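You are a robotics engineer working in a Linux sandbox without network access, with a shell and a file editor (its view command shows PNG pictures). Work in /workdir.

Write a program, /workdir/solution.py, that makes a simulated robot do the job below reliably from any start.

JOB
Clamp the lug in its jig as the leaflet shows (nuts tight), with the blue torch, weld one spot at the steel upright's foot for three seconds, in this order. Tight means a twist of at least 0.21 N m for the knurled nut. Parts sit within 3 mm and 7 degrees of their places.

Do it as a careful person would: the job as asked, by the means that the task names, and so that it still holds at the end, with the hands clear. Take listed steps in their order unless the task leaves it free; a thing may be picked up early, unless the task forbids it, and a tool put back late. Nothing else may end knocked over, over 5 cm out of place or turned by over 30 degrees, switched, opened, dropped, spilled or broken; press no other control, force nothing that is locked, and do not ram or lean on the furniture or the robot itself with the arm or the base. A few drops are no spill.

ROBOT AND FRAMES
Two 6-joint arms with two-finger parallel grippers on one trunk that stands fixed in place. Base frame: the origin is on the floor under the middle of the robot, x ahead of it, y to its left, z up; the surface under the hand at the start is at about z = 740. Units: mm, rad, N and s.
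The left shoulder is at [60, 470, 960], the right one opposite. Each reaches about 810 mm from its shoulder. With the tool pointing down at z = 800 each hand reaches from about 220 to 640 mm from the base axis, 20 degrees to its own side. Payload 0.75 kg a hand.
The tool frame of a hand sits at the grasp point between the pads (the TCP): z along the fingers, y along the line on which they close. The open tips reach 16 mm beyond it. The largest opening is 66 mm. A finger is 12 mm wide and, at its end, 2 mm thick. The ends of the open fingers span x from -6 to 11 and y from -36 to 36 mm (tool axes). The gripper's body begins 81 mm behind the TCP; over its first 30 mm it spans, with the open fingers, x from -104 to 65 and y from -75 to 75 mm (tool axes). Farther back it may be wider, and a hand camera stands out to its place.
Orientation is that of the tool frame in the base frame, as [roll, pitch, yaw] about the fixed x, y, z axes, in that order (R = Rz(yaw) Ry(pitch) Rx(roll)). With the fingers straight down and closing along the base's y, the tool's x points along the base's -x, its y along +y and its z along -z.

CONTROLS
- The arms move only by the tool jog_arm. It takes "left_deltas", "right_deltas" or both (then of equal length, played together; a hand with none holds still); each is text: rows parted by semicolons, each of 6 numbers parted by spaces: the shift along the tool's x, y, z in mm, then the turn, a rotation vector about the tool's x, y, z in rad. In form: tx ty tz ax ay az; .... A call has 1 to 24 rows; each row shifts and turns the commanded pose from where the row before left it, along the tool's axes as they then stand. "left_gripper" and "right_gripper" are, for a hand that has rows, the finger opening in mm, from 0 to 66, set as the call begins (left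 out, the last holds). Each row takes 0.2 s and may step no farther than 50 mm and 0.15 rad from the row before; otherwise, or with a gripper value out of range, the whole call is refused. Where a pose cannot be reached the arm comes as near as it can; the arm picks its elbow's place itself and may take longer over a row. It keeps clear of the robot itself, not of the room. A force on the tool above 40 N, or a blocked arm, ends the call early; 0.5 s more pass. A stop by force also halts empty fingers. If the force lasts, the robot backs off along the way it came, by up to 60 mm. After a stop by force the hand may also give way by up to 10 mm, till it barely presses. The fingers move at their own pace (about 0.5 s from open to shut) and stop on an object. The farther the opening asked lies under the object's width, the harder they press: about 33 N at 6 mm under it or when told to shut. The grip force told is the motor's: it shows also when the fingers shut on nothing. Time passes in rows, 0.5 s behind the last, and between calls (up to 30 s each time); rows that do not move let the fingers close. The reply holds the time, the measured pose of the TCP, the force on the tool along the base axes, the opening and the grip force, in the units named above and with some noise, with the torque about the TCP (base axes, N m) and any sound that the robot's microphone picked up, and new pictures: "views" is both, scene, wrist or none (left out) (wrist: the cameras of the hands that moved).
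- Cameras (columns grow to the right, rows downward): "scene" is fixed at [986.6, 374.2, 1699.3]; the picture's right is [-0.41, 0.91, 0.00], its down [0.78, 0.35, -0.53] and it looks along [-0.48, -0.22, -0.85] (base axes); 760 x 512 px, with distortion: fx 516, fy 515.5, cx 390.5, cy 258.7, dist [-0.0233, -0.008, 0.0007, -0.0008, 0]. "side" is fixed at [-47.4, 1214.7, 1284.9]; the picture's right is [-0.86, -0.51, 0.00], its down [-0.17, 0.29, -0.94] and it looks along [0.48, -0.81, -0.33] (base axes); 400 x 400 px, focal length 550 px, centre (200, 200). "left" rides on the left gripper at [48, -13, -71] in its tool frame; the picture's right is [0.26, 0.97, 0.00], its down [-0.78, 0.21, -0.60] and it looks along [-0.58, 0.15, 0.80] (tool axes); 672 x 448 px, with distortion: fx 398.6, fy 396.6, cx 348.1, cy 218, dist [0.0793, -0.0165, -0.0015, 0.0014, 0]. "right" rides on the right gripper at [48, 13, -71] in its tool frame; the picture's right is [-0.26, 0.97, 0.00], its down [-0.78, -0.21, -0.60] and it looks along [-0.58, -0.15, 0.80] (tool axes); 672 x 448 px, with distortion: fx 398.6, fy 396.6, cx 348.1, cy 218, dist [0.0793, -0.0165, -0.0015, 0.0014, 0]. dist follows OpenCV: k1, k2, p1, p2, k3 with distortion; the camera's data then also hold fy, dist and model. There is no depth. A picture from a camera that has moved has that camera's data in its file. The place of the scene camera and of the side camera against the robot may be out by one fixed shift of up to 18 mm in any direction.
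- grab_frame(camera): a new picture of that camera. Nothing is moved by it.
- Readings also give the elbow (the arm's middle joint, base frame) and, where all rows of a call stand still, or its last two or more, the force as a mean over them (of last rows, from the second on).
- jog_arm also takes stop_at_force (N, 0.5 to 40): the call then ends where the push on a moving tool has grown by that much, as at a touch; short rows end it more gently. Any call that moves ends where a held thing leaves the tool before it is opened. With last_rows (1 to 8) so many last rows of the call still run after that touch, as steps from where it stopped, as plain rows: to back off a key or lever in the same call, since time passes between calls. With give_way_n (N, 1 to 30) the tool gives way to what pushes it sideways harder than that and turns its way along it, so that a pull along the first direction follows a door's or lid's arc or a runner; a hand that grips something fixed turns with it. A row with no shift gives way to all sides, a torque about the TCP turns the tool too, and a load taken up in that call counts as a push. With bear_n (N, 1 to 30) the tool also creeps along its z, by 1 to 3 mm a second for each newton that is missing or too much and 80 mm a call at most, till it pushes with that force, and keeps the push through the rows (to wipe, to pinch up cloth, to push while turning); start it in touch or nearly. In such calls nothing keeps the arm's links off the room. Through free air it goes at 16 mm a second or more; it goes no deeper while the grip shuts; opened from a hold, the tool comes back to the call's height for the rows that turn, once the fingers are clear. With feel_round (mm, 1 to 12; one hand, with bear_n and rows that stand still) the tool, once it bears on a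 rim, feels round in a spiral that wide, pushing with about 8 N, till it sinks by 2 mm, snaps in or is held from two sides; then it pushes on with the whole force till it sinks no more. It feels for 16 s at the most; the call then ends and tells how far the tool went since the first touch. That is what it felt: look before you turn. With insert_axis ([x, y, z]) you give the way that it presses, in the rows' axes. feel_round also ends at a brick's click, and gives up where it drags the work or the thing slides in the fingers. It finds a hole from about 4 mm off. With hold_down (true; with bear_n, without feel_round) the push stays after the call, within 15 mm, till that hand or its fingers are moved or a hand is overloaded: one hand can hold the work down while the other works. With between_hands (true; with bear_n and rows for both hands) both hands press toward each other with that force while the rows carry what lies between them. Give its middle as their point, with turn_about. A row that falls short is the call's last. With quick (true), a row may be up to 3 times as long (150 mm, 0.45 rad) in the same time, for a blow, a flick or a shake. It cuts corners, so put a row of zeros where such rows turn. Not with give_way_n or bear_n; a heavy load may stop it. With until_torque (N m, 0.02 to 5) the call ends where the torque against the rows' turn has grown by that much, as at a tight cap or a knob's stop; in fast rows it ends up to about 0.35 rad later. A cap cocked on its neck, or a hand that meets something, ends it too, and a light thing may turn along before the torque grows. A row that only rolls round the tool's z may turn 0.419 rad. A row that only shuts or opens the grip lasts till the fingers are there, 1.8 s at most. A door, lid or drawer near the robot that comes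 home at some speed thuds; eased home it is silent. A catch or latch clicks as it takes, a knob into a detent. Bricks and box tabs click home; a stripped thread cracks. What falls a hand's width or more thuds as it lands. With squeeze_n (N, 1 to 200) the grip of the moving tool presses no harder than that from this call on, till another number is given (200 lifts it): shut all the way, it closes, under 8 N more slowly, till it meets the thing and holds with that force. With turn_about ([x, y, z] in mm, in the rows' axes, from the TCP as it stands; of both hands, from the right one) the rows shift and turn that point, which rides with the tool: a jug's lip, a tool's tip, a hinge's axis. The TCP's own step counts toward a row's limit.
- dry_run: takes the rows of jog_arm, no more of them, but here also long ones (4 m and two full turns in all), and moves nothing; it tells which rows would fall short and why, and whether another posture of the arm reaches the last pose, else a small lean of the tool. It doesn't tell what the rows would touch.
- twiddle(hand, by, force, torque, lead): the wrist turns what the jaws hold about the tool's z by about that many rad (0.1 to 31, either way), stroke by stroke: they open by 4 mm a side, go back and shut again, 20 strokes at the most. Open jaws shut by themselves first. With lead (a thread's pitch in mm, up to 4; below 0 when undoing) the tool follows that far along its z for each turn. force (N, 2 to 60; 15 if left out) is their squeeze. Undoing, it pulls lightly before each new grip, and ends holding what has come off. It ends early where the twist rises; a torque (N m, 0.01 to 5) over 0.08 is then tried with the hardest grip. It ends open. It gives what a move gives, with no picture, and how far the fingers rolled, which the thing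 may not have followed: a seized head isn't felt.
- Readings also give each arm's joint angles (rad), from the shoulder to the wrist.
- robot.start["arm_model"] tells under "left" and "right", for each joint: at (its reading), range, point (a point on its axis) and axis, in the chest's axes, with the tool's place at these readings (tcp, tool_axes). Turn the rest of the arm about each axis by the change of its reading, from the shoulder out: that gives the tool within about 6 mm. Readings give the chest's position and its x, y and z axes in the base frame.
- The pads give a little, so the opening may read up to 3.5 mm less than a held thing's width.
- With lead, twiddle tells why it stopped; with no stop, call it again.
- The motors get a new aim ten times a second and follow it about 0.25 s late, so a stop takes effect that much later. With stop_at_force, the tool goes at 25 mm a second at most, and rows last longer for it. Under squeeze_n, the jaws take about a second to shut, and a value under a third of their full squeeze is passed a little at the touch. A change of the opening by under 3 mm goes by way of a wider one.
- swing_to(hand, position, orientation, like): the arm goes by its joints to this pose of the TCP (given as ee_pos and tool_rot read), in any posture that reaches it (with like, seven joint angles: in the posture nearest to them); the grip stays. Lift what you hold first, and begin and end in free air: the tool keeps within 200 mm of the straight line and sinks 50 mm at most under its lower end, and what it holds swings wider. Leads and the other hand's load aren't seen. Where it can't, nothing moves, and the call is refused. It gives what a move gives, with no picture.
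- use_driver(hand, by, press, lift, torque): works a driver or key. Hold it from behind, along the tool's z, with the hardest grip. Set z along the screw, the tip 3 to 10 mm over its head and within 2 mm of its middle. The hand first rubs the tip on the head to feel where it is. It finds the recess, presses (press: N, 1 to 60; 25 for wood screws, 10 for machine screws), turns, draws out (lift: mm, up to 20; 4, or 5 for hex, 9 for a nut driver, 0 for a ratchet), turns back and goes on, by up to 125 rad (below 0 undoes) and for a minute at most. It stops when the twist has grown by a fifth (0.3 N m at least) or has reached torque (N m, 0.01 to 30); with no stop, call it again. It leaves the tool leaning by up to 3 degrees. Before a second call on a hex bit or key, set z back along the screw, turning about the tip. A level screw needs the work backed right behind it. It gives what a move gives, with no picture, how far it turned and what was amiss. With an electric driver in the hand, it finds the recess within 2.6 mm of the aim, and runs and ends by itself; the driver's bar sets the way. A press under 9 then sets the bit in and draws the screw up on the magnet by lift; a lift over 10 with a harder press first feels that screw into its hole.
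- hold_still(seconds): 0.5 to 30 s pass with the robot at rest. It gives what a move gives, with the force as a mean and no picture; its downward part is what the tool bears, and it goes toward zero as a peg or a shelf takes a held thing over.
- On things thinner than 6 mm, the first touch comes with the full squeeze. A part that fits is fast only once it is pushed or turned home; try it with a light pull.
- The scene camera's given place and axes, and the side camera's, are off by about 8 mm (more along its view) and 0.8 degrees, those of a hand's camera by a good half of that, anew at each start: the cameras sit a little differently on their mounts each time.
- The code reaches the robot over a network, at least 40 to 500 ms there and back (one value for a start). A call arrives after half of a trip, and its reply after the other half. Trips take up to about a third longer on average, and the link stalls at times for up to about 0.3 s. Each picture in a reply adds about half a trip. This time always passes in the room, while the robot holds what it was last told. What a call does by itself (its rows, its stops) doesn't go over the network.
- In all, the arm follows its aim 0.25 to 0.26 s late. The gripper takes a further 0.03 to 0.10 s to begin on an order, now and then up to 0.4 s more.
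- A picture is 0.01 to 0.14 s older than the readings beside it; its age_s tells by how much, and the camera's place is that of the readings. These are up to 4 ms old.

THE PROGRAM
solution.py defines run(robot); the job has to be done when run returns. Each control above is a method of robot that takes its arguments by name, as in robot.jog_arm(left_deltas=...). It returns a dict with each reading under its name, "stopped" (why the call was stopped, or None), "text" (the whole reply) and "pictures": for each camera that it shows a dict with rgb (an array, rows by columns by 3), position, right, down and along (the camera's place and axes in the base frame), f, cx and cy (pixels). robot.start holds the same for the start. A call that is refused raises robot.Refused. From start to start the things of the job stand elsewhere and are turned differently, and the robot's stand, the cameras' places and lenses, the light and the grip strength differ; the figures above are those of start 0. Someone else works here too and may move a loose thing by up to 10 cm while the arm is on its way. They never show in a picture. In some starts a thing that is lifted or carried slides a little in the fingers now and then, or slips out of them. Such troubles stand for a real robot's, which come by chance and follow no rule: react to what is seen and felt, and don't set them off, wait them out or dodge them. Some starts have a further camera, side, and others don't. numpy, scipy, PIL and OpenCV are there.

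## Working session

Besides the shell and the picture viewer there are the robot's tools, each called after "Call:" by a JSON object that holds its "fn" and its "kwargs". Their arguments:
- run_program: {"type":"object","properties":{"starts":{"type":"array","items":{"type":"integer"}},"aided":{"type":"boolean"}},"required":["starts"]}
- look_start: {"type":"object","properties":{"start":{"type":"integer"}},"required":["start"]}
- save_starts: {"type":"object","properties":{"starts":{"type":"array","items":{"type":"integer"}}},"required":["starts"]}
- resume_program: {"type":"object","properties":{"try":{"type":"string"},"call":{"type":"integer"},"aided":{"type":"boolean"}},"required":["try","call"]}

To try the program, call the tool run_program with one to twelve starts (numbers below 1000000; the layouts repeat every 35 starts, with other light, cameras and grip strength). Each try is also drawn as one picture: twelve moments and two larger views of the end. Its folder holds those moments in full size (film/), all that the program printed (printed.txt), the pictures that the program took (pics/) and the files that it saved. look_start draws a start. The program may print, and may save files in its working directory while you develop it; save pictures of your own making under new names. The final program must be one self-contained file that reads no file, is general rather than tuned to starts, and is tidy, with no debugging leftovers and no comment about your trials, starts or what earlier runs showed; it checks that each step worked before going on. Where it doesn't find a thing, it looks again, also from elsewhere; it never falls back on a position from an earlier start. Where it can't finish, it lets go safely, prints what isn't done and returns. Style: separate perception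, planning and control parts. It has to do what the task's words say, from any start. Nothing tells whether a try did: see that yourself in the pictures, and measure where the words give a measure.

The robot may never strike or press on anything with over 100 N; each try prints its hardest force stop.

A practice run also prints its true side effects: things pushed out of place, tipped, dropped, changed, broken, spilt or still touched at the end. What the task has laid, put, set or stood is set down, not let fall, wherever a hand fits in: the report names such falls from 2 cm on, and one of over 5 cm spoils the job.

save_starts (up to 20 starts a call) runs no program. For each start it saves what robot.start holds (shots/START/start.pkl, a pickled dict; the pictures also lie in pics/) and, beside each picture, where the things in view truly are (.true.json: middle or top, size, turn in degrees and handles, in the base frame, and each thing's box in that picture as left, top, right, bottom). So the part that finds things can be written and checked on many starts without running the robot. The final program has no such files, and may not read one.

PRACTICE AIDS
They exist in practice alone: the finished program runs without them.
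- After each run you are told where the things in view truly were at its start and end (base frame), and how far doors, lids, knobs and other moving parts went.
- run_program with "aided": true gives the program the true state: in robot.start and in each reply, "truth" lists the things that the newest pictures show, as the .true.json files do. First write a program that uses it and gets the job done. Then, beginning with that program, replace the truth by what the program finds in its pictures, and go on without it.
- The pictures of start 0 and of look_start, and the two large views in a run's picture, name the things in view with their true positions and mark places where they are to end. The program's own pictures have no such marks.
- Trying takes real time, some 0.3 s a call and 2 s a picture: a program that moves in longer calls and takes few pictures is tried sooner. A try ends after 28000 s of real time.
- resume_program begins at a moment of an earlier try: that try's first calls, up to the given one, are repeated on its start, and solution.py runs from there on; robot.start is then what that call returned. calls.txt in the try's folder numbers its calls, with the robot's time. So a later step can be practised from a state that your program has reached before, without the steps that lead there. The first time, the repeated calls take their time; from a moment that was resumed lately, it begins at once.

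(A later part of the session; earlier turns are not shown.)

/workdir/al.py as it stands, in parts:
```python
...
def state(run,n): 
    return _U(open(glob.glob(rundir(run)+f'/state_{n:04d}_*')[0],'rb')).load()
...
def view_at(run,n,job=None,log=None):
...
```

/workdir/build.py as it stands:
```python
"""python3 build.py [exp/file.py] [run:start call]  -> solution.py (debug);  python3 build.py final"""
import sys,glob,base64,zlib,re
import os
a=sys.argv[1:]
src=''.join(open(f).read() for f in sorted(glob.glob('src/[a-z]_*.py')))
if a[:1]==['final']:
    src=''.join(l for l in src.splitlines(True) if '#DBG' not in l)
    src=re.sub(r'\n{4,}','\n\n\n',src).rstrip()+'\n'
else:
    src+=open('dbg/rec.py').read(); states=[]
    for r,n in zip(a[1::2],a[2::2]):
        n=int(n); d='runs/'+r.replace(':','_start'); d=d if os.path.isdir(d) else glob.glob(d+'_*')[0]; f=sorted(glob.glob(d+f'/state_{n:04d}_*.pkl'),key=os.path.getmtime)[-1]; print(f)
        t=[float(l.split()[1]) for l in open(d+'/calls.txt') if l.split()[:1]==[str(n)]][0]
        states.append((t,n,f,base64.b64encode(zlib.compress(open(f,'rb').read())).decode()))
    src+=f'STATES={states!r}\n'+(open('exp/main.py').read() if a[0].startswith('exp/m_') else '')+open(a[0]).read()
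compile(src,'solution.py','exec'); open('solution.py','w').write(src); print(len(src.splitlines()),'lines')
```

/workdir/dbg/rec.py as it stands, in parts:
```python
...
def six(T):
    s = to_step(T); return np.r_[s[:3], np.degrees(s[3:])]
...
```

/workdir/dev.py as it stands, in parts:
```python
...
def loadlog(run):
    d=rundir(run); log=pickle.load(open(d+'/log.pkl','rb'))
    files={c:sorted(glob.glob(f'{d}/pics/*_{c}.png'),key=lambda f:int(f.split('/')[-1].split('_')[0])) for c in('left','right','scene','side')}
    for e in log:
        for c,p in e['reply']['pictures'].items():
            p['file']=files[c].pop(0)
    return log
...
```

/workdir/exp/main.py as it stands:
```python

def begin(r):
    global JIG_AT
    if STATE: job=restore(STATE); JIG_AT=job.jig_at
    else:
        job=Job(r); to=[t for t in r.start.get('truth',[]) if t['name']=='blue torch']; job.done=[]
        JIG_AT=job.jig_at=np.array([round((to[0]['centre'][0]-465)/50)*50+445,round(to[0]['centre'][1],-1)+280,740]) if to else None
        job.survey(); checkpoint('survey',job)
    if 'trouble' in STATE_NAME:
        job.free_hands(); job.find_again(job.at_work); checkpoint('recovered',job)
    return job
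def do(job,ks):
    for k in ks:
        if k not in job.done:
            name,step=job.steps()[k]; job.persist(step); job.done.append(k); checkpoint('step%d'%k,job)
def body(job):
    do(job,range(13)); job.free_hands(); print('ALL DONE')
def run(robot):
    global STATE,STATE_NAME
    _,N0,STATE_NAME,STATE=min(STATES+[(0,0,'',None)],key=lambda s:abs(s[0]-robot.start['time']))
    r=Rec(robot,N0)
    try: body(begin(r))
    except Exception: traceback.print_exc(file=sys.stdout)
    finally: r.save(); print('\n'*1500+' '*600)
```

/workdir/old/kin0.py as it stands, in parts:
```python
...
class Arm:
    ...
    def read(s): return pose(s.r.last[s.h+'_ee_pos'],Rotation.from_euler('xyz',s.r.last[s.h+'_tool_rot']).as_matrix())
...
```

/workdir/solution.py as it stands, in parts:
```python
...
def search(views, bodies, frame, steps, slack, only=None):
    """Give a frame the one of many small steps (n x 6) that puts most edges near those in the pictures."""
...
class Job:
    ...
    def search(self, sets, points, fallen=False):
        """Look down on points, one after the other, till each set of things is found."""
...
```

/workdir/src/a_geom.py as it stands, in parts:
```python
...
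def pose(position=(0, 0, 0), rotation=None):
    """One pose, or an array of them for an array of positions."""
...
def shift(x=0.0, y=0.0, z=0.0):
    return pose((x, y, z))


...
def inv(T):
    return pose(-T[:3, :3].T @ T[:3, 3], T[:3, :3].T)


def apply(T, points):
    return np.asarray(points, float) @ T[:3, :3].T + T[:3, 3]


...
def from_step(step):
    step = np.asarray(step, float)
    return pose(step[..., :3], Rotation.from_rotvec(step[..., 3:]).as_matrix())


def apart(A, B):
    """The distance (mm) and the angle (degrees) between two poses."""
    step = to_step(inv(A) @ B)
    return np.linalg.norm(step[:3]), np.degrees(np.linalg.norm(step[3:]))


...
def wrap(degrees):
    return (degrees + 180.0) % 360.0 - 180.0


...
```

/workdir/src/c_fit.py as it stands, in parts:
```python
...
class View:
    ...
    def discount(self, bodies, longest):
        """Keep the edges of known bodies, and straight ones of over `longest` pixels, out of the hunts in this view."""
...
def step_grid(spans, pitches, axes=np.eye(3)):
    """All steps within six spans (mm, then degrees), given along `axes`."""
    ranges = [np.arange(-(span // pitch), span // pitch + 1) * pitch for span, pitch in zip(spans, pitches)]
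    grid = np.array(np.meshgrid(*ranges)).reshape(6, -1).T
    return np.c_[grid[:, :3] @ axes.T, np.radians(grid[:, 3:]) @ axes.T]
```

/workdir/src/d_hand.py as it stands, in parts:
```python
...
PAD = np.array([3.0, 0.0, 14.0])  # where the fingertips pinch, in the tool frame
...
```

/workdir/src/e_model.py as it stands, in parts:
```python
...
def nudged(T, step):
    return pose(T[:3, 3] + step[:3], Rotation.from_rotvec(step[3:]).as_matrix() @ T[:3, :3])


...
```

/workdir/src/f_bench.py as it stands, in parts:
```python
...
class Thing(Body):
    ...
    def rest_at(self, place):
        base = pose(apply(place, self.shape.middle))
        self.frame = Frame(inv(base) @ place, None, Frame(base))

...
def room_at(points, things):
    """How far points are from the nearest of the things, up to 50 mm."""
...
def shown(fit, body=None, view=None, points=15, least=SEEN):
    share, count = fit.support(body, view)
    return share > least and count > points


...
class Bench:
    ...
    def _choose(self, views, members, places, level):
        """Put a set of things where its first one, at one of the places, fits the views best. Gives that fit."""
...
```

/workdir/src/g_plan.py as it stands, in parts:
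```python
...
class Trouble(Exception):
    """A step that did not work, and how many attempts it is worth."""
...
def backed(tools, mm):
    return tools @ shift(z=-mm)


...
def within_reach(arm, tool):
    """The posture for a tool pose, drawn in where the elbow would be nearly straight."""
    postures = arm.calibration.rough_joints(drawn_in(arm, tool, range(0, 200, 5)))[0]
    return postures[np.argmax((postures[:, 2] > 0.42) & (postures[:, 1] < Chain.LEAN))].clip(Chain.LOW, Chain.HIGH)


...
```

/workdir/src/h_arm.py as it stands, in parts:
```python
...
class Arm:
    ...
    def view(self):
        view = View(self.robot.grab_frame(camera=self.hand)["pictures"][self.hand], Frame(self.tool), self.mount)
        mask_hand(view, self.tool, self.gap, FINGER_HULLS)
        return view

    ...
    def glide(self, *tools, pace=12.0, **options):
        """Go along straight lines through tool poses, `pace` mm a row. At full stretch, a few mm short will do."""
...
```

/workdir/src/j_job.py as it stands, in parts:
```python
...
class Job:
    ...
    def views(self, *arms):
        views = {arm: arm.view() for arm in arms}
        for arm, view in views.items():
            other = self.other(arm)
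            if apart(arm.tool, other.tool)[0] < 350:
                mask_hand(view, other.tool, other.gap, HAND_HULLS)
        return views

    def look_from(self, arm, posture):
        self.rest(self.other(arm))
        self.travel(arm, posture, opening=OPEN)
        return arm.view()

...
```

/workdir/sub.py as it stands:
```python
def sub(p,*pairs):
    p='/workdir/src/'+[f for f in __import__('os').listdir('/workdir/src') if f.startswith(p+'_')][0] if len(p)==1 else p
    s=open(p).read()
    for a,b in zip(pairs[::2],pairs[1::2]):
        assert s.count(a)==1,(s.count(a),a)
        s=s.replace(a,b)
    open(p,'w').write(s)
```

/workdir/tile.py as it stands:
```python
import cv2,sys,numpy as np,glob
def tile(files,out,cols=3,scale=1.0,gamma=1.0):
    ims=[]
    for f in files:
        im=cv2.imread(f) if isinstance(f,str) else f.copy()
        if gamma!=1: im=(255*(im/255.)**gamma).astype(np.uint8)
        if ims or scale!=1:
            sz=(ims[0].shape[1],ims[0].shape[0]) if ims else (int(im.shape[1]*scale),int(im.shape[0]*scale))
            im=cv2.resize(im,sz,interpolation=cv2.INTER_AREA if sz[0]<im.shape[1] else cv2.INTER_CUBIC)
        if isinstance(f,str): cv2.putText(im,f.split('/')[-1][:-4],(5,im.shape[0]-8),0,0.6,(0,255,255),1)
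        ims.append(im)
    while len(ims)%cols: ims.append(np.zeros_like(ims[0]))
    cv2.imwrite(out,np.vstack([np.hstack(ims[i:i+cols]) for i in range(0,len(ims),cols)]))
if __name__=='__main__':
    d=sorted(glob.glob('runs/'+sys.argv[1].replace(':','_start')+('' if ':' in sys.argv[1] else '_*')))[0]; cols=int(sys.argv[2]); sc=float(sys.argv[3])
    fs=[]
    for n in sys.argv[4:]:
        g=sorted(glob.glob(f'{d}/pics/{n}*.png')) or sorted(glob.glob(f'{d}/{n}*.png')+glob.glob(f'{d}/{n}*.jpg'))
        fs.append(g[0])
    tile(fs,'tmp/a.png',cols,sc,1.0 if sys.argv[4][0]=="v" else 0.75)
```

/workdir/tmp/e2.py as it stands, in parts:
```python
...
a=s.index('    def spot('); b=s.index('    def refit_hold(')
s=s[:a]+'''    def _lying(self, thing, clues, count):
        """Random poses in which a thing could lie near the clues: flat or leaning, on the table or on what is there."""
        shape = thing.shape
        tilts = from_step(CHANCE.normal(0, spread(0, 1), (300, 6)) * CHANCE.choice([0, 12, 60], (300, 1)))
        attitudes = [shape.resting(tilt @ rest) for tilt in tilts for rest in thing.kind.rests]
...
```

```bash
cd /workdir; python3 tile.py 043:1244 2 1 v0295a_gusset v0297a_gusset v0363a_gusset v0365a_gusset; cat src/c_fit.py
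```

```text
# ======================================================================================
# Perception: fitting the shapes' edges to pictures
# ======================================================================================

class Frame:
    """A pose to be estimated, with what is expected of it; without `sigma` it is taken as known."""

    def __init__(self, local, sigma=None, parent=None):
        self.local, self.expected, self.sigma, self.parent = local.copy(), local.copy(), sigma, parent
        self.covariance = np.zeros((6, 6))

    @property
    def world(self):
        return self.parent.world @ self.local if self.parent else self.local

    def free_chain(self):
        return [self] * (self.sigma is not None) + (self.parent.free_chain() if self.parent else [])


class Body:
    """A shape at a frame. With weight 0 it only hides what lies behind it."""

    def __init__(self, shape, frame, weight=1.0):
        self.shape, self.frame, self.weight = shape, frame, weight

    def hides(self, eye, points):
        back, hidden = inv(self.frame.world), np.zeros(len(points), bool)
        for prism in self.shape.prisms if len(points) else ():
            hidden |= prism.hides(apply(back, eye), apply(back, points))
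        return hidden


class View:
    """A picture whose camera sits at `mount` on `frame`."""

    ANGLES = 12
    FAR = 1e4

    def __init__(self, picture, frame, mount=np.eye(4)):
        self.rgb = np.ascontiguousarray(picture["rgb"], dtype=np.uint8)
        self.frame, self.mount = frame, mount
        self.focal = np.array([picture["f"], picture.get("fy", picture["f"])], float)
        self.centre = np.array([picture["cx"], picture["cy"]], float) - 0.5
        self.dist = np.array(picture.get("dist", np.zeros(5)), float)
        self.sight = np.zeros(self.rgb.shape[:2], np.float32)
        self.sight[3:-3, 3:-3] = self.FAR
        self.tones = cv2.GaussianBlur(np.sqrt(self.rgb.astype(np.float32) + 25.0) * 22.0, (0, 0), 0.7)
        self.fresh, self._edge_maps = 1, {}

    @property
    def camera(self):
        return self.frame.world @ self.mount

    def project(self, points):
        """Pixels of world points; those far outside the picture come out as large numbers."""
        local = apply(inv(self.camera), points)
        x, y = (local[:, :2] / np.maximum(local[:, 2:], 1.0)).T
        k1, k2, p1, p2, k3 = self.dist
        r2 = np.minimum(x * x + y * y, 1.5)
        radial = 1 + r2 * (k1 + r2 * (k2 + r2 * k3))
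        near = r2 < 1.5
        u = x * radial + near * (2 * p1 * x * y + p2 * (r2 + 2 * x * x))
        v = y * radial + near * (2 * p2 * x * y + p1 * (r2 + 2 * y * y))
        return np.c_[u, v] * self.focal + self.centre

    def rays(self, pixels):
        K = np.array([[self.focal[0], 0, self.centre[0]], [0, self.focal[1], self.centre[1]], [0, 0, 1]])
        flat = cv2.undistortPoints(np.asarray(pixels, float).reshape(-1, 1, 2), K, self.dist)[:, 0]
        return np.c_[flat, np.ones(len(flat))] @ self.camera[:3, :3].T

    def at_height(self, pixels, z):
        rays, eye = self.rays(pixels), self.camera[:3, 3]
        return eye + rays * ((z - eye[2]) / np.minimum(rays[:, 2:], -1e-3))

    def depths(self, points):
        return (points - self.camera[:3, 3]) @ self.camera[:3, 2]

    def shows(self, pixels, depths=FAR - 1):
        """Whether the sight through these pixels is free as far as these depths."""
        rows, columns = self.sight.shape
        cells = np.round(pixels).clip(0, [columns - 1, rows - 1]).astype(int)
        return (self.sight[cells[..., 1], cells[..., 0]] > depths) & (depths > 10)

    def flow(self, points, frame):
        """How the pixels of world points move with each of a frame's six steps: n x 2 x 6."""
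        camera, world = self.camera, frame.world
        local = apply(inv(camera), points)
        lens = np.zeros((len(points), 2, 3))
        lens[:, 0, 0] = lens[:, 1, 1] = 1
        lens[:, :, 2] = -local[:, :2] / local[:, 2:]
        lens *= self.focal[:, None] / local[:, 2, None, None]
        axes = world[:3, :3].T
        motion = np.concatenate([np.broadcast_to(axes, (len(points), 3, 3)),
                                 np.cross(axes, (points - world[:3, 3])[:, None])], 1)
        return lens @ (motion @ camera[:3, :3]).transpose(0, 2, 1)

    def discount(self, bodies, longest):
        """Keep the edges of known bodies, and straight ones of over `longest` pixels, out of the hunts in this view."""
        known = np.zeros(self.sight.shape, np.uint8)
        for pixel in np.vstack([Trace(self, body, bodies).pixels for body in bodies]):
            cv2.circle(known, np.round(pixel).astype(int), 6, 1, -1)
        lines = cv2.HoughLinesP(np.uint8(self.edge_maps(2).max(0) > 0.5), 1, 0.01, 50, None, longest, 1)
        for line in () if lines is None else lines.reshape(-1, 2, 2):
            cv2.line(known, *line, 1, 7)
        self.fresh, self._edge_maps = 1 - known, {}
        self.sight = np.minimum(self.sight, self.FAR - np.float32(0.5) * known)

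    def tinted(self, tint):
        """Which pixels have a tint, with the picture's commonest one taken as grey."""
        logs = np.log(cv2.GaussianBlur(self.rgb.astype(np.float32), (0, 0), 1.2) + 8)
        tints = logs[..., :2] - logs[..., 1:]
        plain = np.abs(tints - 0.05).max(-1) < 0.15
        tints -= np.median(tints[plain], 0) if plain.any() else 0
        along, across = tints @ unit(tint), tints @ unit([-tint[1], tint[0]])
        return (along > 0.55 * np.linalg.norm(tint)) & (np.abs(across) < 0.03 + 0.17 * along)

    def news(self, before):
        """Around each pixel, how far the tones and edges go beyond those of an earlier view from the same place."""
        old, new = (np.sqrt(sum(cv2.Sobel(view.tones, cv2.CV_32F, k, 1 - k, scale=0.125) ** 2 for k in (0, 1)).mean(2))
                    for view in (before, self))
        tones = np.maximum(self.tones - cv2.dilate(before.tones, None), cv2.erode(before.tones, None) - self.tones)
        news = cv2.GaussianBlur((new - cv2.dilate(old, None)).clip(0, 3) + tones.clip(0, 8).mean(2) / 8, (0, 0), 4)
        return (news - np.median(news)) * (self.sight > 0)

    def edge_maps(self, slack):
        """For each direction, how clear an edge lies within about `slack` pixels: from 0 to 1."""
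        if slack not in self._edge_maps:
            smooth = cv2.GaussianBlur(self.tones, (0, 0), 0.9)
            gx, gy = (cv2.Sobel(smooth, cv2.CV_32F, k, 1 - k, scale=0.125) for k in (1, 0))
            xx, xy, yy = (gx * gx).mean(2), (gx * gy).mean(2), (gy * gy).mean(2)
            strength = self.fresh * (xx + yy) / (xx + yy + 9.0)
            direction = 0.5 * np.arctan2(2 * xy, xx - yy)
            disc = cv2.getStructuringElement(cv2.MORPH_ELLIPSE, (slack // 2 * 2 + 1,) * 2)
            maps = np.array([cv2.GaussianBlur(cv2.dilate(strength * np.cos(direction - np.float32(a)) ** 12, disc),
                                              (0, 0), 0.5 * slack)
                             for a in np.arange(self.ANGLES) * np.pi / self.ANGLES])
            self._edge_maps[slack] = maps - 0.5 * maps.mean(0)
        return self._edge_maps[slack]


class Trace:
    """Points along the edges of a body that a view should show."""

    def __init__(self, view, body, bodies, spacing=4.0):
        self.view, self.body = view, body
        world, edges = body.frame.world, body.shape.edges
        eye = apply(inv(world), view.camera[:3, 3])
        sight = unit(eye - 0.5 * (edges[:, 0:3] + edges[:, 3:6]))
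        one, two = (sight * edges[:, 6:9]).sum(1) > 0, (sight * edges[:, 9:12]).sum(1) > 0
        index = np.flatnonzero(np.where(edges[:, 12] > 0, one != two, one | two))
        start, way = edges[index, 0:3], edges[index, 3:6] - edges[index, 0:3]
        distance = np.linalg.norm(start + 0.5 * way - eye, axis=1)
        counts = np.ceil(np.linalg.norm(way, axis=1) * view.focal[0] / distance / spacing).clip(1, 200).astype(int)
        which = np.repeat(np.arange(len(index)), counts)
        share = (np.arange(len(which)) - (np.cumsum(counts) - counts)[which] + 0.5) / counts[which]
        local = start[which] + way[which] * share[:, None]
        points = apply(world, local)
        pixels = view.project(points)
        tangents = (view.project(apply(world, local + 0.1 * (way / counts[:, None])[which])) - pixels) * 10
        lengths = np.linalg.norm(tangents, axis=1)
        depths = view.depths(points)
        keep = view.shows(pixels, depths) & (lengths > 0.2)
        for other in bodies:
            keep[keep] = ~other.hides(view.camera[:3, 3], points[keep])
        self.edge, self.share = index[which][keep], share[keep]  #DBG
        self.local, self.ways = local[keep], way[which][keep]
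        self.pixels, self.tangents = pixels[keep], unit(tangents[keep])
        self.normals, self.depths = self.tangents[:, ::-1] * [1, -1], depths[keep]
        self.weights = (np.minimum(lengths / spacing, 1.5) * edges[index, 13][which])[keep] * body.weight

    def flows(self):
        """For each free frame that matters here, how the points' pixels move with it."""
        points = apply(self.body.frame.world, self.local)
        carried, carrying = self.body.frame.free_chain(), self.view.frame.free_chain()
        return {frame: sign * self.view.flow(points, frame)
                for sign, chain, other in ((1, carried, carrying), (-1, carrying, carried))
                for frame in chain if frame not in other}

    def find_edges(self, reach):
        """Look across the expected edge for those in the picture, up to `reach` pixels to each side."""
        across = np.arange(-reach - 2, reach + 3.0)
        self.offsets = self.strengths = np.zeros((0, len(across) - 4))
        if not len(self.pixels):
            return
        lines = self.pixels[:, None] + across[:, None] * self.normals[:, None]
        profile = sum(cv2.remap(self.view.tones, (lines + k * self.tangents[:, None]).astype(np.float32), None,
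                                cv2.INTER_CUBIC, borderMode=cv2.BORDER_REPLICATE) for k in (-1.6, 0, 1.6)) / 3
        slope = np.sqrt(((profile[:, 2:] - profile[:, :-2]) ** 2).mean(2)) / 2
        left, middle, right = slope[:, :-2], slope[:, 1:-1], slope[:, 2:]
        peak = (middle >= left) & (middle > right)
        peak &= self.view.shows(lines[:, 2:-2], self.depths[:, None])
        fine = 0.5 * (right - left) / np.maximum(2 * middle - left - right, 1e-6)
        self.offsets = across[2:-2] + fine.clip(-0.5, 0.5)
        self.strengths = peak * middle ** 3 / (middle ** 3 + 12.0) * (middle / (middle.max(1)[:, None] + 1e-6)) ** 0.3

    def match(self, scale):
        """Each point's distance to its likeliest edge (pixels), and how well that fits: from 0 to 1."""
        now = self.view.project(apply(self.body.frame.world, self.local))
        misses = self.offsets - ((now - self.pixels) * self.normals).sum(1)[:, None]
        fits = self.strengths / (1 + (misses / (2 * scale)) ** 2) ** 2
        best = (np.arange(len(fits)), fits.argmax(1))
        return misses[best], fits[best]


class Fit:
    """Moves the free frames of views and bodies until the bodies' edges lie on those in the pictures."""

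    def __init__(self, views, bodies, reaches=(8, 4, 3)):
        frames = list(dict.fromkeys(f for thing in [*views, *bodies] for f in thing.frame.free_chain()))
        self.views, self.bodies = views, bodies
        for reach in reaches:
            self.traces = [Trace(v, b, bodies) for v in views for b in bodies if b.weight > 0]
            for trace in self.traces:
                trace.find_edges(reach)
            if frames:
                slopes = [self._slopes(trace, frames) for trace in self.traces]
                for scale in np.geomspace(0.35 * reach, max(0.15 * reach, 0.6), 5):
                    self._step(frames, slopes, scale)

    @staticmethod
    def _slopes(trace, frames):
        flows = trace.flows()
        return np.hstack([np.einsum("ni,nij->nj", trace.normals, flows[f]) if f in flows
                          else np.zeros((len(trace.local), 6)) for f in frames])

    def _step(self, frames, slopes, scale):
        firmness = np.concatenate([f.sigma ** -2.0 for f in frames])
        A = np.diag(firmness)
        b = firmness * np.concatenate([to_step(inv(f.local) @ f.expected) for f in frames])
        for trace, J in zip(self.traces, slopes):
            misses, fits = trace.match(scale)
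            weights = trace.weights * fits / (2.5 * scale) ** 2
            A += J.T @ (J * weights[:, None])
            b += J.T @ (weights * misses)
        covariance = np.linalg.inv(A)
        for k, (frame, step) in enumerate(zip(frames, (covariance @ b).reshape(-1, 6))):
            frame.local = frame.local @ from_step(step)
            frame.covariance = covariance[6 * k:6 * k + 6, 6 * k:6 * k + 6]

    def support(self, body=None, view=None):
        """The share of the expected edges that the pictures show, and how many points tell so."""
        found = total = 0.0
        for trace in self.traces:
            if body in (None, trace.body) and view in (None, trace.view):
                found += trace.weights @ trace.match(1.0)[1]
                total += trace.weights.sum()
        return found / max(total, 1e-6), total


def search(views, bodies, frame, steps, slack, only=None):
    """Give a frame the one of many small steps (n x 6) that puts most edges near those in the pictures."""
    scores, total = np.zeros(len(steps)), 1e-6
    for view, body in itertools.product(views, only or bodies):
        trace = Trace(view, body, bodies, spacing=7.0)
        flow = trace.flows().get(frame)
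        if flow is None or body.weight == 0 or not len(flow):
            continue
        maps = np.where(view.sight > np.median(trace.depths), view.edge_maps(slack), np.float32(0.1))
        layer = np.round(np.arctan2(*trace.normals.T[::-1]) / np.pi * view.ANGLES).astype(int) % view.ANGLES
        for k in range(0, len(steps), 1000):
            moved = np.round(trace.pixels[:, :, None] + flow @ steps[k:k + 1000].T).astype(int)
            u, v = moved[:, 0].clip(0, maps.shape[2] - 1), moved[:, 1].clip(0, maps.shape[1] - 1)
            scores[k:k + 1000] += trace.weights @ maps[layer[:, None], v, u]
        total += trace.weights.sum()
    off = (steps - to_step(inv(frame.local) @ frame.expected)) / frame.sigma
    scores = scores / total - 0.002 * (off ** 2).sum(1)
    frame.local = frame.local @ from_step(steps[scores.argmax()])
    return scores.max()


SIGHTS = np.array([apply(rz(137.508 * k), (np.sqrt(1 - z * z), 0, z)) for k, z in enumerate(np.linspace(-1, 1, 160))])


@functools.cache
def outline(shape, sight):
    """What a shape shows toward one of the SIGHTS: the starts and ends of 48 bits of edge, and the edges' length."""
    facing = Rotation.align_vectors([-SIGHTS[sight]], [[0, 0, 1]])[0].as_matrix()
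    camera = pose(shape.middle + SIGHTS[sight] * 6 * shape.radius, facing)
    body = Body(shape, Frame(np.eye(4)))
    trace = Trace(View(dict(rgb=np.zeros((140, 140, 3)), f=360, cx=70, cy=70), Frame(camera)), body, [body])
    chosen = np.searchsorted(np.cumsum(trace.weights), (np.arange(48) + 0.5) * trace.weights.sum() / 48)
    return np.vstack([trace.local[chosen], (trace.local + unit(trace.ways))[chosen]]), trace.weights.sum()


def rate(view, shape, places, slack):
    """For each of many poses, how well a shape's edges lie within `slack` mm of those in the picture."""
    middles = apply_each(places, shape.middle[None])[:, 0]
    eyes = np.einsum("nji,nj->ni", places[:, :3, :3], view.camera[:3, 3] - middles)
    sights, which = np.unique((eyes @ SIGHTS.T).argmax(1), return_inverse=True)
    points, lengths = map(np.array, zip(*[outline(shape, sight) for sight in sights]))
    pixels = view.project(apply_each(places, points[which]).reshape(-1, 3))
    start, end = pixels.reshape(len(places), 2, -1, 2).transpose(1, 3, 0, 2)
    layer = np.round((np.arctan2(*(end - start)[::-1]) / np.pi + 0.5) * view.ANGLES).astype(int) % view.ANGLES
    u, v = (np.round(p).clip(0, size - 1).astype(int) for p, size in zip(start, view.sight.shape[::-1]))
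    maps = view.edge_maps(2 * int(np.clip(slack * view.focal[0] / np.median(view.depths(middles)) / 2, 1, 8)))
    return ((maps[layer, v, u] - 0.15) * (view.sight[v, u] == View.FAR)).mean(1) * lengths[which] ** 0.3


def hunt(views, shape, guesses, level=True):
    """Sift many guessed poses of a shape and jiggle the good ones. Gives the best few that differ."""
    def score(places, slack):
        return sum(np.concatenate([rate(view, shape, part, slack) for part in np.array_split(places, 1 + len(places) // 5000)])
                   for view in views)
    reach = 2.5 + 0.05 * shape.radius
    scores = score(guesses, 2 * reach)
    for count in (200, 80, 40, 25, 16):
        guesses = guesses[np.argsort(-scores)[:4000]]
        middles = apply_each(guesses, shape.middle[None])[:, 0]
        cells = np.round(np.c_[middles / shape.radius, 1.3 * guesses[:, :3, :3].reshape(-1, 9)]).astype(int)
        kept = np.repeat(np.sort(np.unique(cells, axis=0, return_index=True)[1])[:count], 30)
        steps = CHANCE.normal(0, 0.5 * reach, (len(kept), 6)) / np.repeat([1, shape.radius], 3)
        steps[:, 2:5] *= not level
        steps[::30] = 0
        guesses = pose(middles[kept]) @ from_step(steps) @ pose(-middles[kept]) @ guesses[kept]
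        scores = score(guesses, 1.5 * reach).reshape(-1, 30)
        guesses, scores = guesses[30 * np.arange(len(scores)) + scores.argmax(1)], scores.max(1)
        reach *= 0.7
    return guesses[np.argsort(-scores)[:10]]


def step_grid(spans, pitches, axes=np.eye(3)):
    """All steps within six spans (mm, then degrees), given along `axes`."""
    ranges = [np.arange(-(span // pitch), span // pitch + 1) * pitch for span, pitch in zip(spans, pitches)]
    grid = np.array(np.meshgrid(*ranges)).reshape(6, -1).T
    return np.c_[grid[:, :3] @ axes.T, np.radians(grid[:, 3:]) @ axes.T]
```

View /workdir/tmp/a.png

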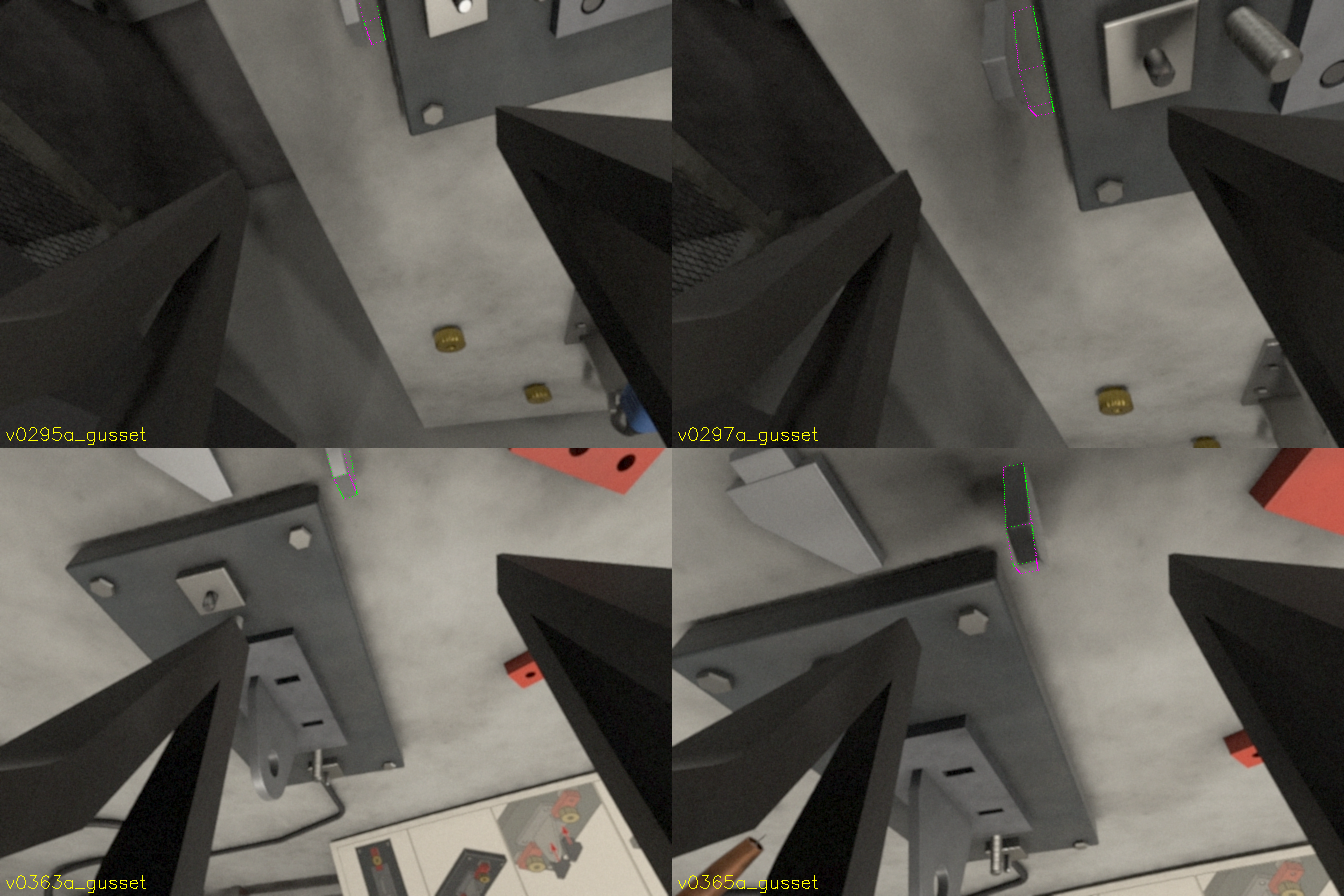

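```bash
cd /workdir; cat > tmp/x.py <<'EOF'
from sub import sub
sub('f', 'return share <= least and count > 20', 'return share <= least and count > 30')
sub('f', '''        if shown(self._choose(list(views.values()), [arm.held], [arm.held.place, *places], False), points=50):
            arm.hold = inv(views[arm].frame.world) @ arm.held.place
''', '''        fit = self._choose(list(views.values()), [arm.held], [arm.held.place, *places], False)
        if shown(fit, points=50) and room_at(apply(tool, [PAD]), [arm.held]) < 6:
            arm.hold = inv(tool) @ arm.held.place
''', '''        steps = step_grid([16, 0, 16, 0, 100, 0], [2, 1, 2, 1, 5, 1])
        guesses = views[arm].frame.world @ pose(PAD)''', '''        tool, steps = views[arm].frame.world, step_grid([16, 0, 16, 0, 100, 0], [2, 1, 2, 1, 5, 1])
        guesses = tool @ pose(PAD)''')
sub('j', '''        view = self.look_from(arm, within_reach(arm, shift(z=30) @ backed(planned @ approach, 70)))
        if not self.bench.locate(view, thing, 12) or apart(planned, thing.place)[1] > 25:
            raise Trouble(f"the {kind.name} has moved")
        arm.glide(backed(thing.place @ approach, 35))
        if not self.bench.locate(arm.view(), thing, 4) or apart(planned, thing.place)[1] > 25:
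            raise Trouble(f"the {kind.name} has moved")
''', '''
        def locate(view, span):
            if not self.bench.locate(view, thing, span) or apart(planned, thing.place)[1] > 25:
                raise Trouble(f"the {kind.name} has moved")

        locate(self.look_from(arm, within_reach(arm, shift(z=30) @ backed(planned @ approach, 70))), 12)
        arm.glide(backed(thing.place @ approach, 35))
        locate(arm.view(), np.clip(1.3 * apart(planned, thing.place)[0], 4, 10))
''')
sub('a', '''def wrap(degrees):
    return (degrees + 180.0) % 360.0 - 180.0


''', '')
EOF
python3 - < tmp/x.py; python3 build.py exp/main.py; cat al.py; grep -n "wrap" dbg/*.py exp/main.py tmp/plan.py
```

```text
2474 lines
from dev import *
from viz import *
from tile import tile
import time
for _f in sorted(glob.glob('/workdir/src/[a-z]_*.py'))+['/workdir/dbg/rec.py']: exec(compile(open(_f).read(),_f,'exec'))
def pic(p):
    p=dict(p); p['rgb']=cv2.imread(p['file'])[:,:,::-1]; return p
def start(s): return pickle.load(open(f'/workdir/shots/{s}/start.pkl','rb'))
def things(s):
    out={}
    for f in sorted(glob.glob(f'/workdir/shots/{s}/pics/*.true.json')):
        for t in json.load(open(f))['things']: out[t['name'],tuple(t['centre'])]=t
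    return list(out.values())
_s=start(0); CAL={h:Calibration(Chain(_s['arm_model'][h],_s['chest position'])) for h in('left','right')}
def state(run,n): 
    return _U(open(glob.glob(rundir(run)+f'/state_{n:04d}_*')[0],'rb')).load()
exec('def adjust'+open('/workdir/ba.py').read().split('def adjust')[1])

class FakeArm:
    def __init__(s,h,origin):
        s.hand=h; s.chain=CAL[h].chain; s.calibration=Calibration(s.chain); s.calibration.origin=np.array(origin,float); s.mount=told_mount(h); s.wanted=np.zeros(6); s.q=s.wanted=REST.copy(); s.held=None; s.gap=66
def fake(n):
    th=things(n); to=[t for t in th if t['name']=='blue torch'][0]; J=np.array([to['centre'][0]-20,round(to['centre'][1],-1)+280,740]); b=Bench()
    for t in th:
        k={'slotted plate':BOARD,'strap clamp':CLAMP,'knurled nut':NUT,'blue torch':TORCH}.get(t['name'])
        if k:
            T=shift(*(np.array(t['centre'])-J)[:2])@rz(t['yaw'])@{BOARD:shift(0,50),TORCH:rz(180)@shift(-45)}.get(k,np.eye(4)); f=Frame(T); b.things+=[Thing(m,f,l) for m,l in SETS[k]]
    b.surveyed=True
    return b,Planner(b,[FakeArm(h,J) for h in('left','right')]),J
def view_at(run,n,job=None,log=None):
    log=log or loadlog(run)
    if job is None:
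        fs=sorted(glob.glob(rundir(run)+'/state_*')); f=[f for f in fs if int(f.split('state_')[1][:4])>=n]; job=_U(open((f or fs[-1:])[0],'rb')).load()
    e=[e for e in log if e['n']==n and e['reply']['pictures']][0]; (h,p),=e['reply']['pictures'].items(); p=pic(p); arm=job.arms[h=='right']
    arm.q=arm.chain.joints(camera_pose(p)@inv(told_mount(h))); v=View(p,Frame(arm.tool),arm.mount)
    gap=[x['reply'][h+'_finger_gap'] for x in log if x['n']<=n and h+'_finger_gap' in x['reply']][-1]
    mask_hand(v,arm.tool,gap,FINGER_HULLS); return v
```

```bash
cd /workdir; cat > tmp/x.py <<'EOF'
from al import *
import re, io, contextlib
t0=time.time()
for d in ['runs/043_start1244']+sorted(glob.glob('runs/041_start*')):
    r=d[5:8]+':'+d.split('start')[1]
    try: log=loadlog(r)
    except Exception: continue
    L=[]
    for l in open(d+'/printed.txt'):
        if ' locate ' in l: L.append(l)
        if l.startswith('== checkpoint taken'):
            n=int(l.split()[4]); a,b=L[-2:]
            c=re.findall(r'(\d\.\d\d) (\d+)',b.split(']')[2])
            if c[0]!=c[1]: continue
            job=state(r,n); arm=[x for x in job.arms if x.held][0]; th=arm.held; arm.held=None
            s=np.array(a.split('[')[1].split(']')[0].split(),float); s[3:]=np.radians(s[3:])
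            res=[]
            for span in (4,10):
                v=view_at(r,int(b.split()[0]),job,log); th.rest_at(from_step(s))
                with contextlib.redirect_stdout(io.StringIO()): ok=job.bench.locate(v,th,span)
                res.append((ok,th.place))
            dd=apart(res[0][1],res[1][1])
            print(r,n,th.kind.name,res[0][0],res[1][0],'%.1f %.1f'%dd,*([six(res[0][1]),six(res[1][1]),b.split('TRUE')[1].strip()] if dd[0]>0.7 or dd[1]>2 else []))
    if time.time()-t0>200: break
EOF
python3 - < tmp/x.py > tmp/o.txt 2>&1; wc -l tmp/o.txt; grep -E "\[|False|Error" tmp/o.txt
```

```text
88 tmp/o.txt
041:1192 265 clamp True True 1.9 1.8 [-103.4   112.63   12.78  117.6  -135.24   -1.99] [-103.95  112.52   11.01 -118.22  135.65   -0.41] [-104.  114.    6.] -98.0 180
```

```bash
cd /workdir; cat > tmp/x.py <<'EOF'
from al import *
r='043:1244'; log=loadlog(r); job=state(r,307); th=job.at_work
for span in (4,10):
    v=view_at(r,297,job,log); s=np.array([-130.42,2.11,7.67,0,-0.05,-179.21]); s[3:]=np.radians(s[3:]); th.rest_at(from_step(s))
    print(job.bench.locate(v,th,span), six(th.place))
EOF
python3 - < tmp/x.py; python3 build.py final; cat build.py; awk 'length>120' solution.py | wc -l; awk 'length>120 {print FILENAME":"FNR": "length}' solution.py | head -50; python3 -m pyflakes solution.py; python3 -m pycodestyle --max-line-length=120 solution.py | head
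```

```text
 locate gusset [-129.7 -0.91 7.37 1.9  0.06 179.71] moved [ 0.72 -3.02 -0.3 -0.01 1.21 -1.07] 0.53 108 0.53 108 
True [-129.7    -0.91    7.37    1.9     0.06  179.71]
 locate gusset [-129.69 -1.17 7.37 1.85 0.06 179.66] moved [ 0.73 -3.28 -0.3 -0.01 1.18 -1.12] 0.52 108 0.52 108 
True [-129.69   -1.17    7.37    1.85    0.06  179.66]
2337 lines
"""python3 build.py [exp/file.py] [run:start call]  -> solution.py (debug);  python3 build.py final"""
import sys,glob,base64,zlib,re
import os
a=sys.argv[1:]
src=''.join(open(f).read() for f in sorted(glob.glob('src/[a-z]_*.py')))
if a[:1]==['final']:
    src=''.join(l for l in src.splitlines(True) if '#DBG' not in l)
    src=re.sub(r'\n{4,}','\n\n\n',src).rstrip()+'\n'
else:
    src+=open('dbg/rec.py').read(); states=[]
    for r,n in zip(a[1::2],a[2::2]):
        n=int(n); d='runs/'+r.replace(':','_start'); d=d if os.path.isdir(d) else glob.glob(d+'_*')[0]; f=sorted(glob.glob(d+f'/state_{n:04d}_*.pkl'),key=os.path.getmtime)[-1]; print(f)
        t=[float(l.split()[1]) for l in open(d+'/calls.txt') if l.split()[:1]==[str(n)]][0]
        states.append((t,n,f,base64.b64encode(zlib.compress(open(f,'rb').read())).decode()))
    src+=f'STATES={states!r}\n'+(open('exp/main.py').read() if a[0].startswith('exp/m_') else '')+open(a[0]).read()
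compile(src,'solution.py','exec'); open('solution.py','w').write(src); print(len(src.splitlines()),'lines')
14
solution.py:317: 122
solution.py:645: 127
solution.py:685: 121
solution.py:1001: 121
solution.py:1041: 124
solution.py:1156: 122
solution.py:1170: 124
solution.py:1172: 121
solution.py:1182: 121
solution.py:1324: 122
solution.py:1671: 121
solution.py:1802: 122
solution.py:1808: 122
solution.py:2144: 123
python3.13: No module named pyflakes
python3.13: No module named pycodestyle
```

```bash
cd /workdir; cat > tmp/x.py <<'EOF'
from al import *
r='043:1244'; log=loadlog(r); job=state(r,307); th=job.at_work
for n,s0,span,disc in ((297,[-137.88,3.7,8.04,0,0,178],4,0),(295,[-137.88,3.7,8.04,0,0,178],12,1),(297,[-130.42,2.11,7.67,0,-0.05,-179.21],10,1),(297,[-137.88,3.7,8.04,0,0,178],4,1)):
    v=view_at(r,n,job,log); s=np.array(s0,float); s[3:]=np.radians(s[3:]); th.rest_at(from_step(s))
    if disc: v.discount(job.bench.fixed,1000)
    print(job.bench.locate(v,th,span), six(th.place))
EOF
python3 - < tmp/x.py
```

```text
 locate gusset [-137.2  2.9  6.66 -0.3  0.31 179.64] moved [ 0.68 -0.8 -1.38 -0.2 -0.19 1.64] 0.49 108 0.49 108 
True [-137.2     2.9     6.66   -0.3     0.31  179.64]
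 locate gusset [-137.28 3.59 8.25 0.09 0.05 177.72] moved [ 0.6 -0.11 0.21 -0.03 0.06 -0.28] 0.58 40 0.58 40 
True [-137.28    3.59    8.25    0.09    0.05  177.72]
 locate gusset [-129.7 -0.89 7.24 1.91 0.06 179.72] moved [ 0.72 -3. -0.43 -0.02 1.22 -1.06] 0.53 108 0.53 108 
True [-129.7    -0.89    7.24    1.91    0.06  179.72]
 locate gusset [-137.2  2.9  6.66 -0.3  0.31 179.64] moved [ 0.68 -0.8 -1.38 -0.2 -0.19 1.64] 0.49 108 0.49 108 
True [-137.2     2.9     6.66   -0.3     0.31  179.64]
```

```bash
cd /workdir; cat > tmp/x.py <<'EOF'
from al import *
import re, io, contextlib
t0=time.time(); tot=0
for d in sorted(glob.glob('runs/04[0123]_start*'))[::-1]:
    r=d[5:8]+':'+d.split('start')[1]
    try: log=loadlog(r)
    except Exception: continue
    L=[]
    for l in open(d+'/printed.txt'):
        if ' locate ' in l: L.append(l)
        if l.startswith('== checkpoint taken'):
            n=int(l.split()[4]); job=None
            for b in L[-2:]:
                c=re.findall(r'(\d\.\d\d) (\d+)',b.split(']')[2])
                if c[0]!=c[1] or b.split()[2] in('nut','clamp','torch'): continue
                if job is None: job=state(r,n); arm=[x for x in job.arms if x.held][0]; th=arm.held; arm.held=None
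                s,m=(np.array(b.split('[')[k].split(']')[0].split(),float) for k in (1,2)); s[3:]=np.radians(s[3:]); m[3:]=np.radians(m[3:])
                res=[]
                for disc in (0,1):
                    v=view_at(r,int(b.split()[0]),job,log); th.rest_at(nudged(from_step(s),-m))
                    if disc: v.discount(job.bench.fixed,1000)
                    with contextlib.redirect_stdout(io.StringIO()): ok=job.bench.locate(v,th,12 if b is L[-2] else 4)
                    res.append((ok,th.place))
                dd=apart(res[0][1],res[1][1]); tot+=1
                if dd[0]>0.7 or dd[1]>2 or not (res[0][0] and res[1][0]): print(r,b.split()[0],th.kind.name,res[0][0],res[1][0],'%.1f %.1f'%dd,six(res[0][1]),six(res[1][1]),b.split('TRUE')[1].strip())
    if time.time()-t0>150: break
print(tot)
EOF
python3 - < tmp/x.py
```

```text
042:1279 400 gusset True True 1.9 6.1 [-40.06 -91.61   8.08   0.51   0.21  -5.07] [-38.25 -91.58   7.55   0.46  -0.36 -11.09] [-41. -92.  22.] -5.0 0
208
```

```bash
cd /workdir; grep -v "#DBG" src/*.py | awk -F: '{l=$0; sub(/^[^:]*:/,"",l); if (length(l)>120) print $0}'; cat > tmp/x.py <<'EOF'
import ast,collections,re
src=open('solution.py').read(); tree=ast.parse(src)
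words=collections.Counter(re.findall(r'[A-Za-z_]\w*',re.sub(r'""".*?"""|#[^\n]*','',src,flags=re.S)))
print([w for w,c in words.items() if c==1 and re.search(r'(def |class |self\.|^|\n\s*|, )'+w+r'\b',src)])
for f in ast.walk(tree):
    if isinstance(f,ast.FunctionDef):
        st={n.id for n in ast.walk(f) if isinstance(n,ast.Name) and isinstance(n.ctx,ast.Store)}|{a.arg for a in f.args.args}
        ld={n.id for n in ast.walk(f) if isinstance(n,ast.Name) and isinstance(n.ctx,ast.Load)}
        if st-ld-{'_','self'}: print(f.name,st-ld-{'_','self'})
EOF
python3 - < tmp/x.py; grep -nE "REC|note\(|show\(|checkpoint|truth|open\(" solution.py
```

```text
src/b_shapes.py:               + [Pinch(shift(z=43.2) @ ry(angle) @ shift(0, 0.5, 13.9) @ rx(-90), 15.3, 4, spare=10, lean=10, level=True)
src/c_fit.py:        return sum(np.concatenate([rate(view, shape, part, slack) for part in np.array_split(places, 1 + len(places) // 5000)])
src/d_hand.py:HAND_PROFILE = [(40, -66), (58, -66), (65, -81), (55, -100), (45, -120), (35, -140), (35, -170), (35, -200), (-35, -200),
src/f_bench.py:        place = hunt([view], JIG.shape, ahead @ from_step(step_grid([170, 170, 0, 0, 0, 18], [10, 10, 1, 1, 1, 4.5])))[0]
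src/f_bench.py:            options.append((evidence(fit) - 100 * any(np.linalg.norm(t.middle - first.middle) < 12 for t in rivals), place))
src/f_bench.py:        """Place the arms' cameras by things at rest, and with them what the hands hold and one thing that may have moved.
src/f_bench.py:                search([view], bodies, view.frame, step_grid(spans, np.maximum(spans / [1, 1, 1, 6, 6, 3], 1)), 12, anchors)
src/f_bench.py:            search(views.values() if arm.held else [view], bodies, view.frame, steps, 4, anchors + held * bool(arm.held))
src/f_bench.py:            unmoved, moved = (search(views.values(), bodies, frame, each, 4, [thing]) for each in (0 * steps[:1], steps))
src/g_plan.py:    good = (margins > 0.12) & (abs(postures[:, 3]) < 1.75) & (apply_each(tools, hand_points(OPEN))[..., 2].min(1) > floor)
src/h_arm.py:        self.held, self.hold, self.held_gap = None, None, 0.0  # the thing in the fingers, and its pose in the tool frame
src/h_arm.py:        """A fine move on from the last one. Where it can, the wrist, which has the least play, does the sideways part."""
src/h_arm.py:            swung = pose(wrist) @ from_step([0, 0, 0, -sideways[1] / lever, sideways[0] / lever, 0]) @ pose(-wrist) @ tool
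src/j_job.py:        """Turn a nut with long strokes, a good way farther than it seems to need. The light grip slips once it is down."""
['borderValue', 'dtype', 'borderMode', 'continue', 'return_inverse', 'return_index', 'interpolation', 'del', 'default', 'like', 'orientation', 'it', 'over', 'print']
1672:        self._note(robot.start)
1680:    def _note(self, reply):
1695:            self._note(self.robot.swing_to(hand=self.hand, position=tool[:3, 3].tolist(), like=self.readings,
1727:            self._note(reply)
```

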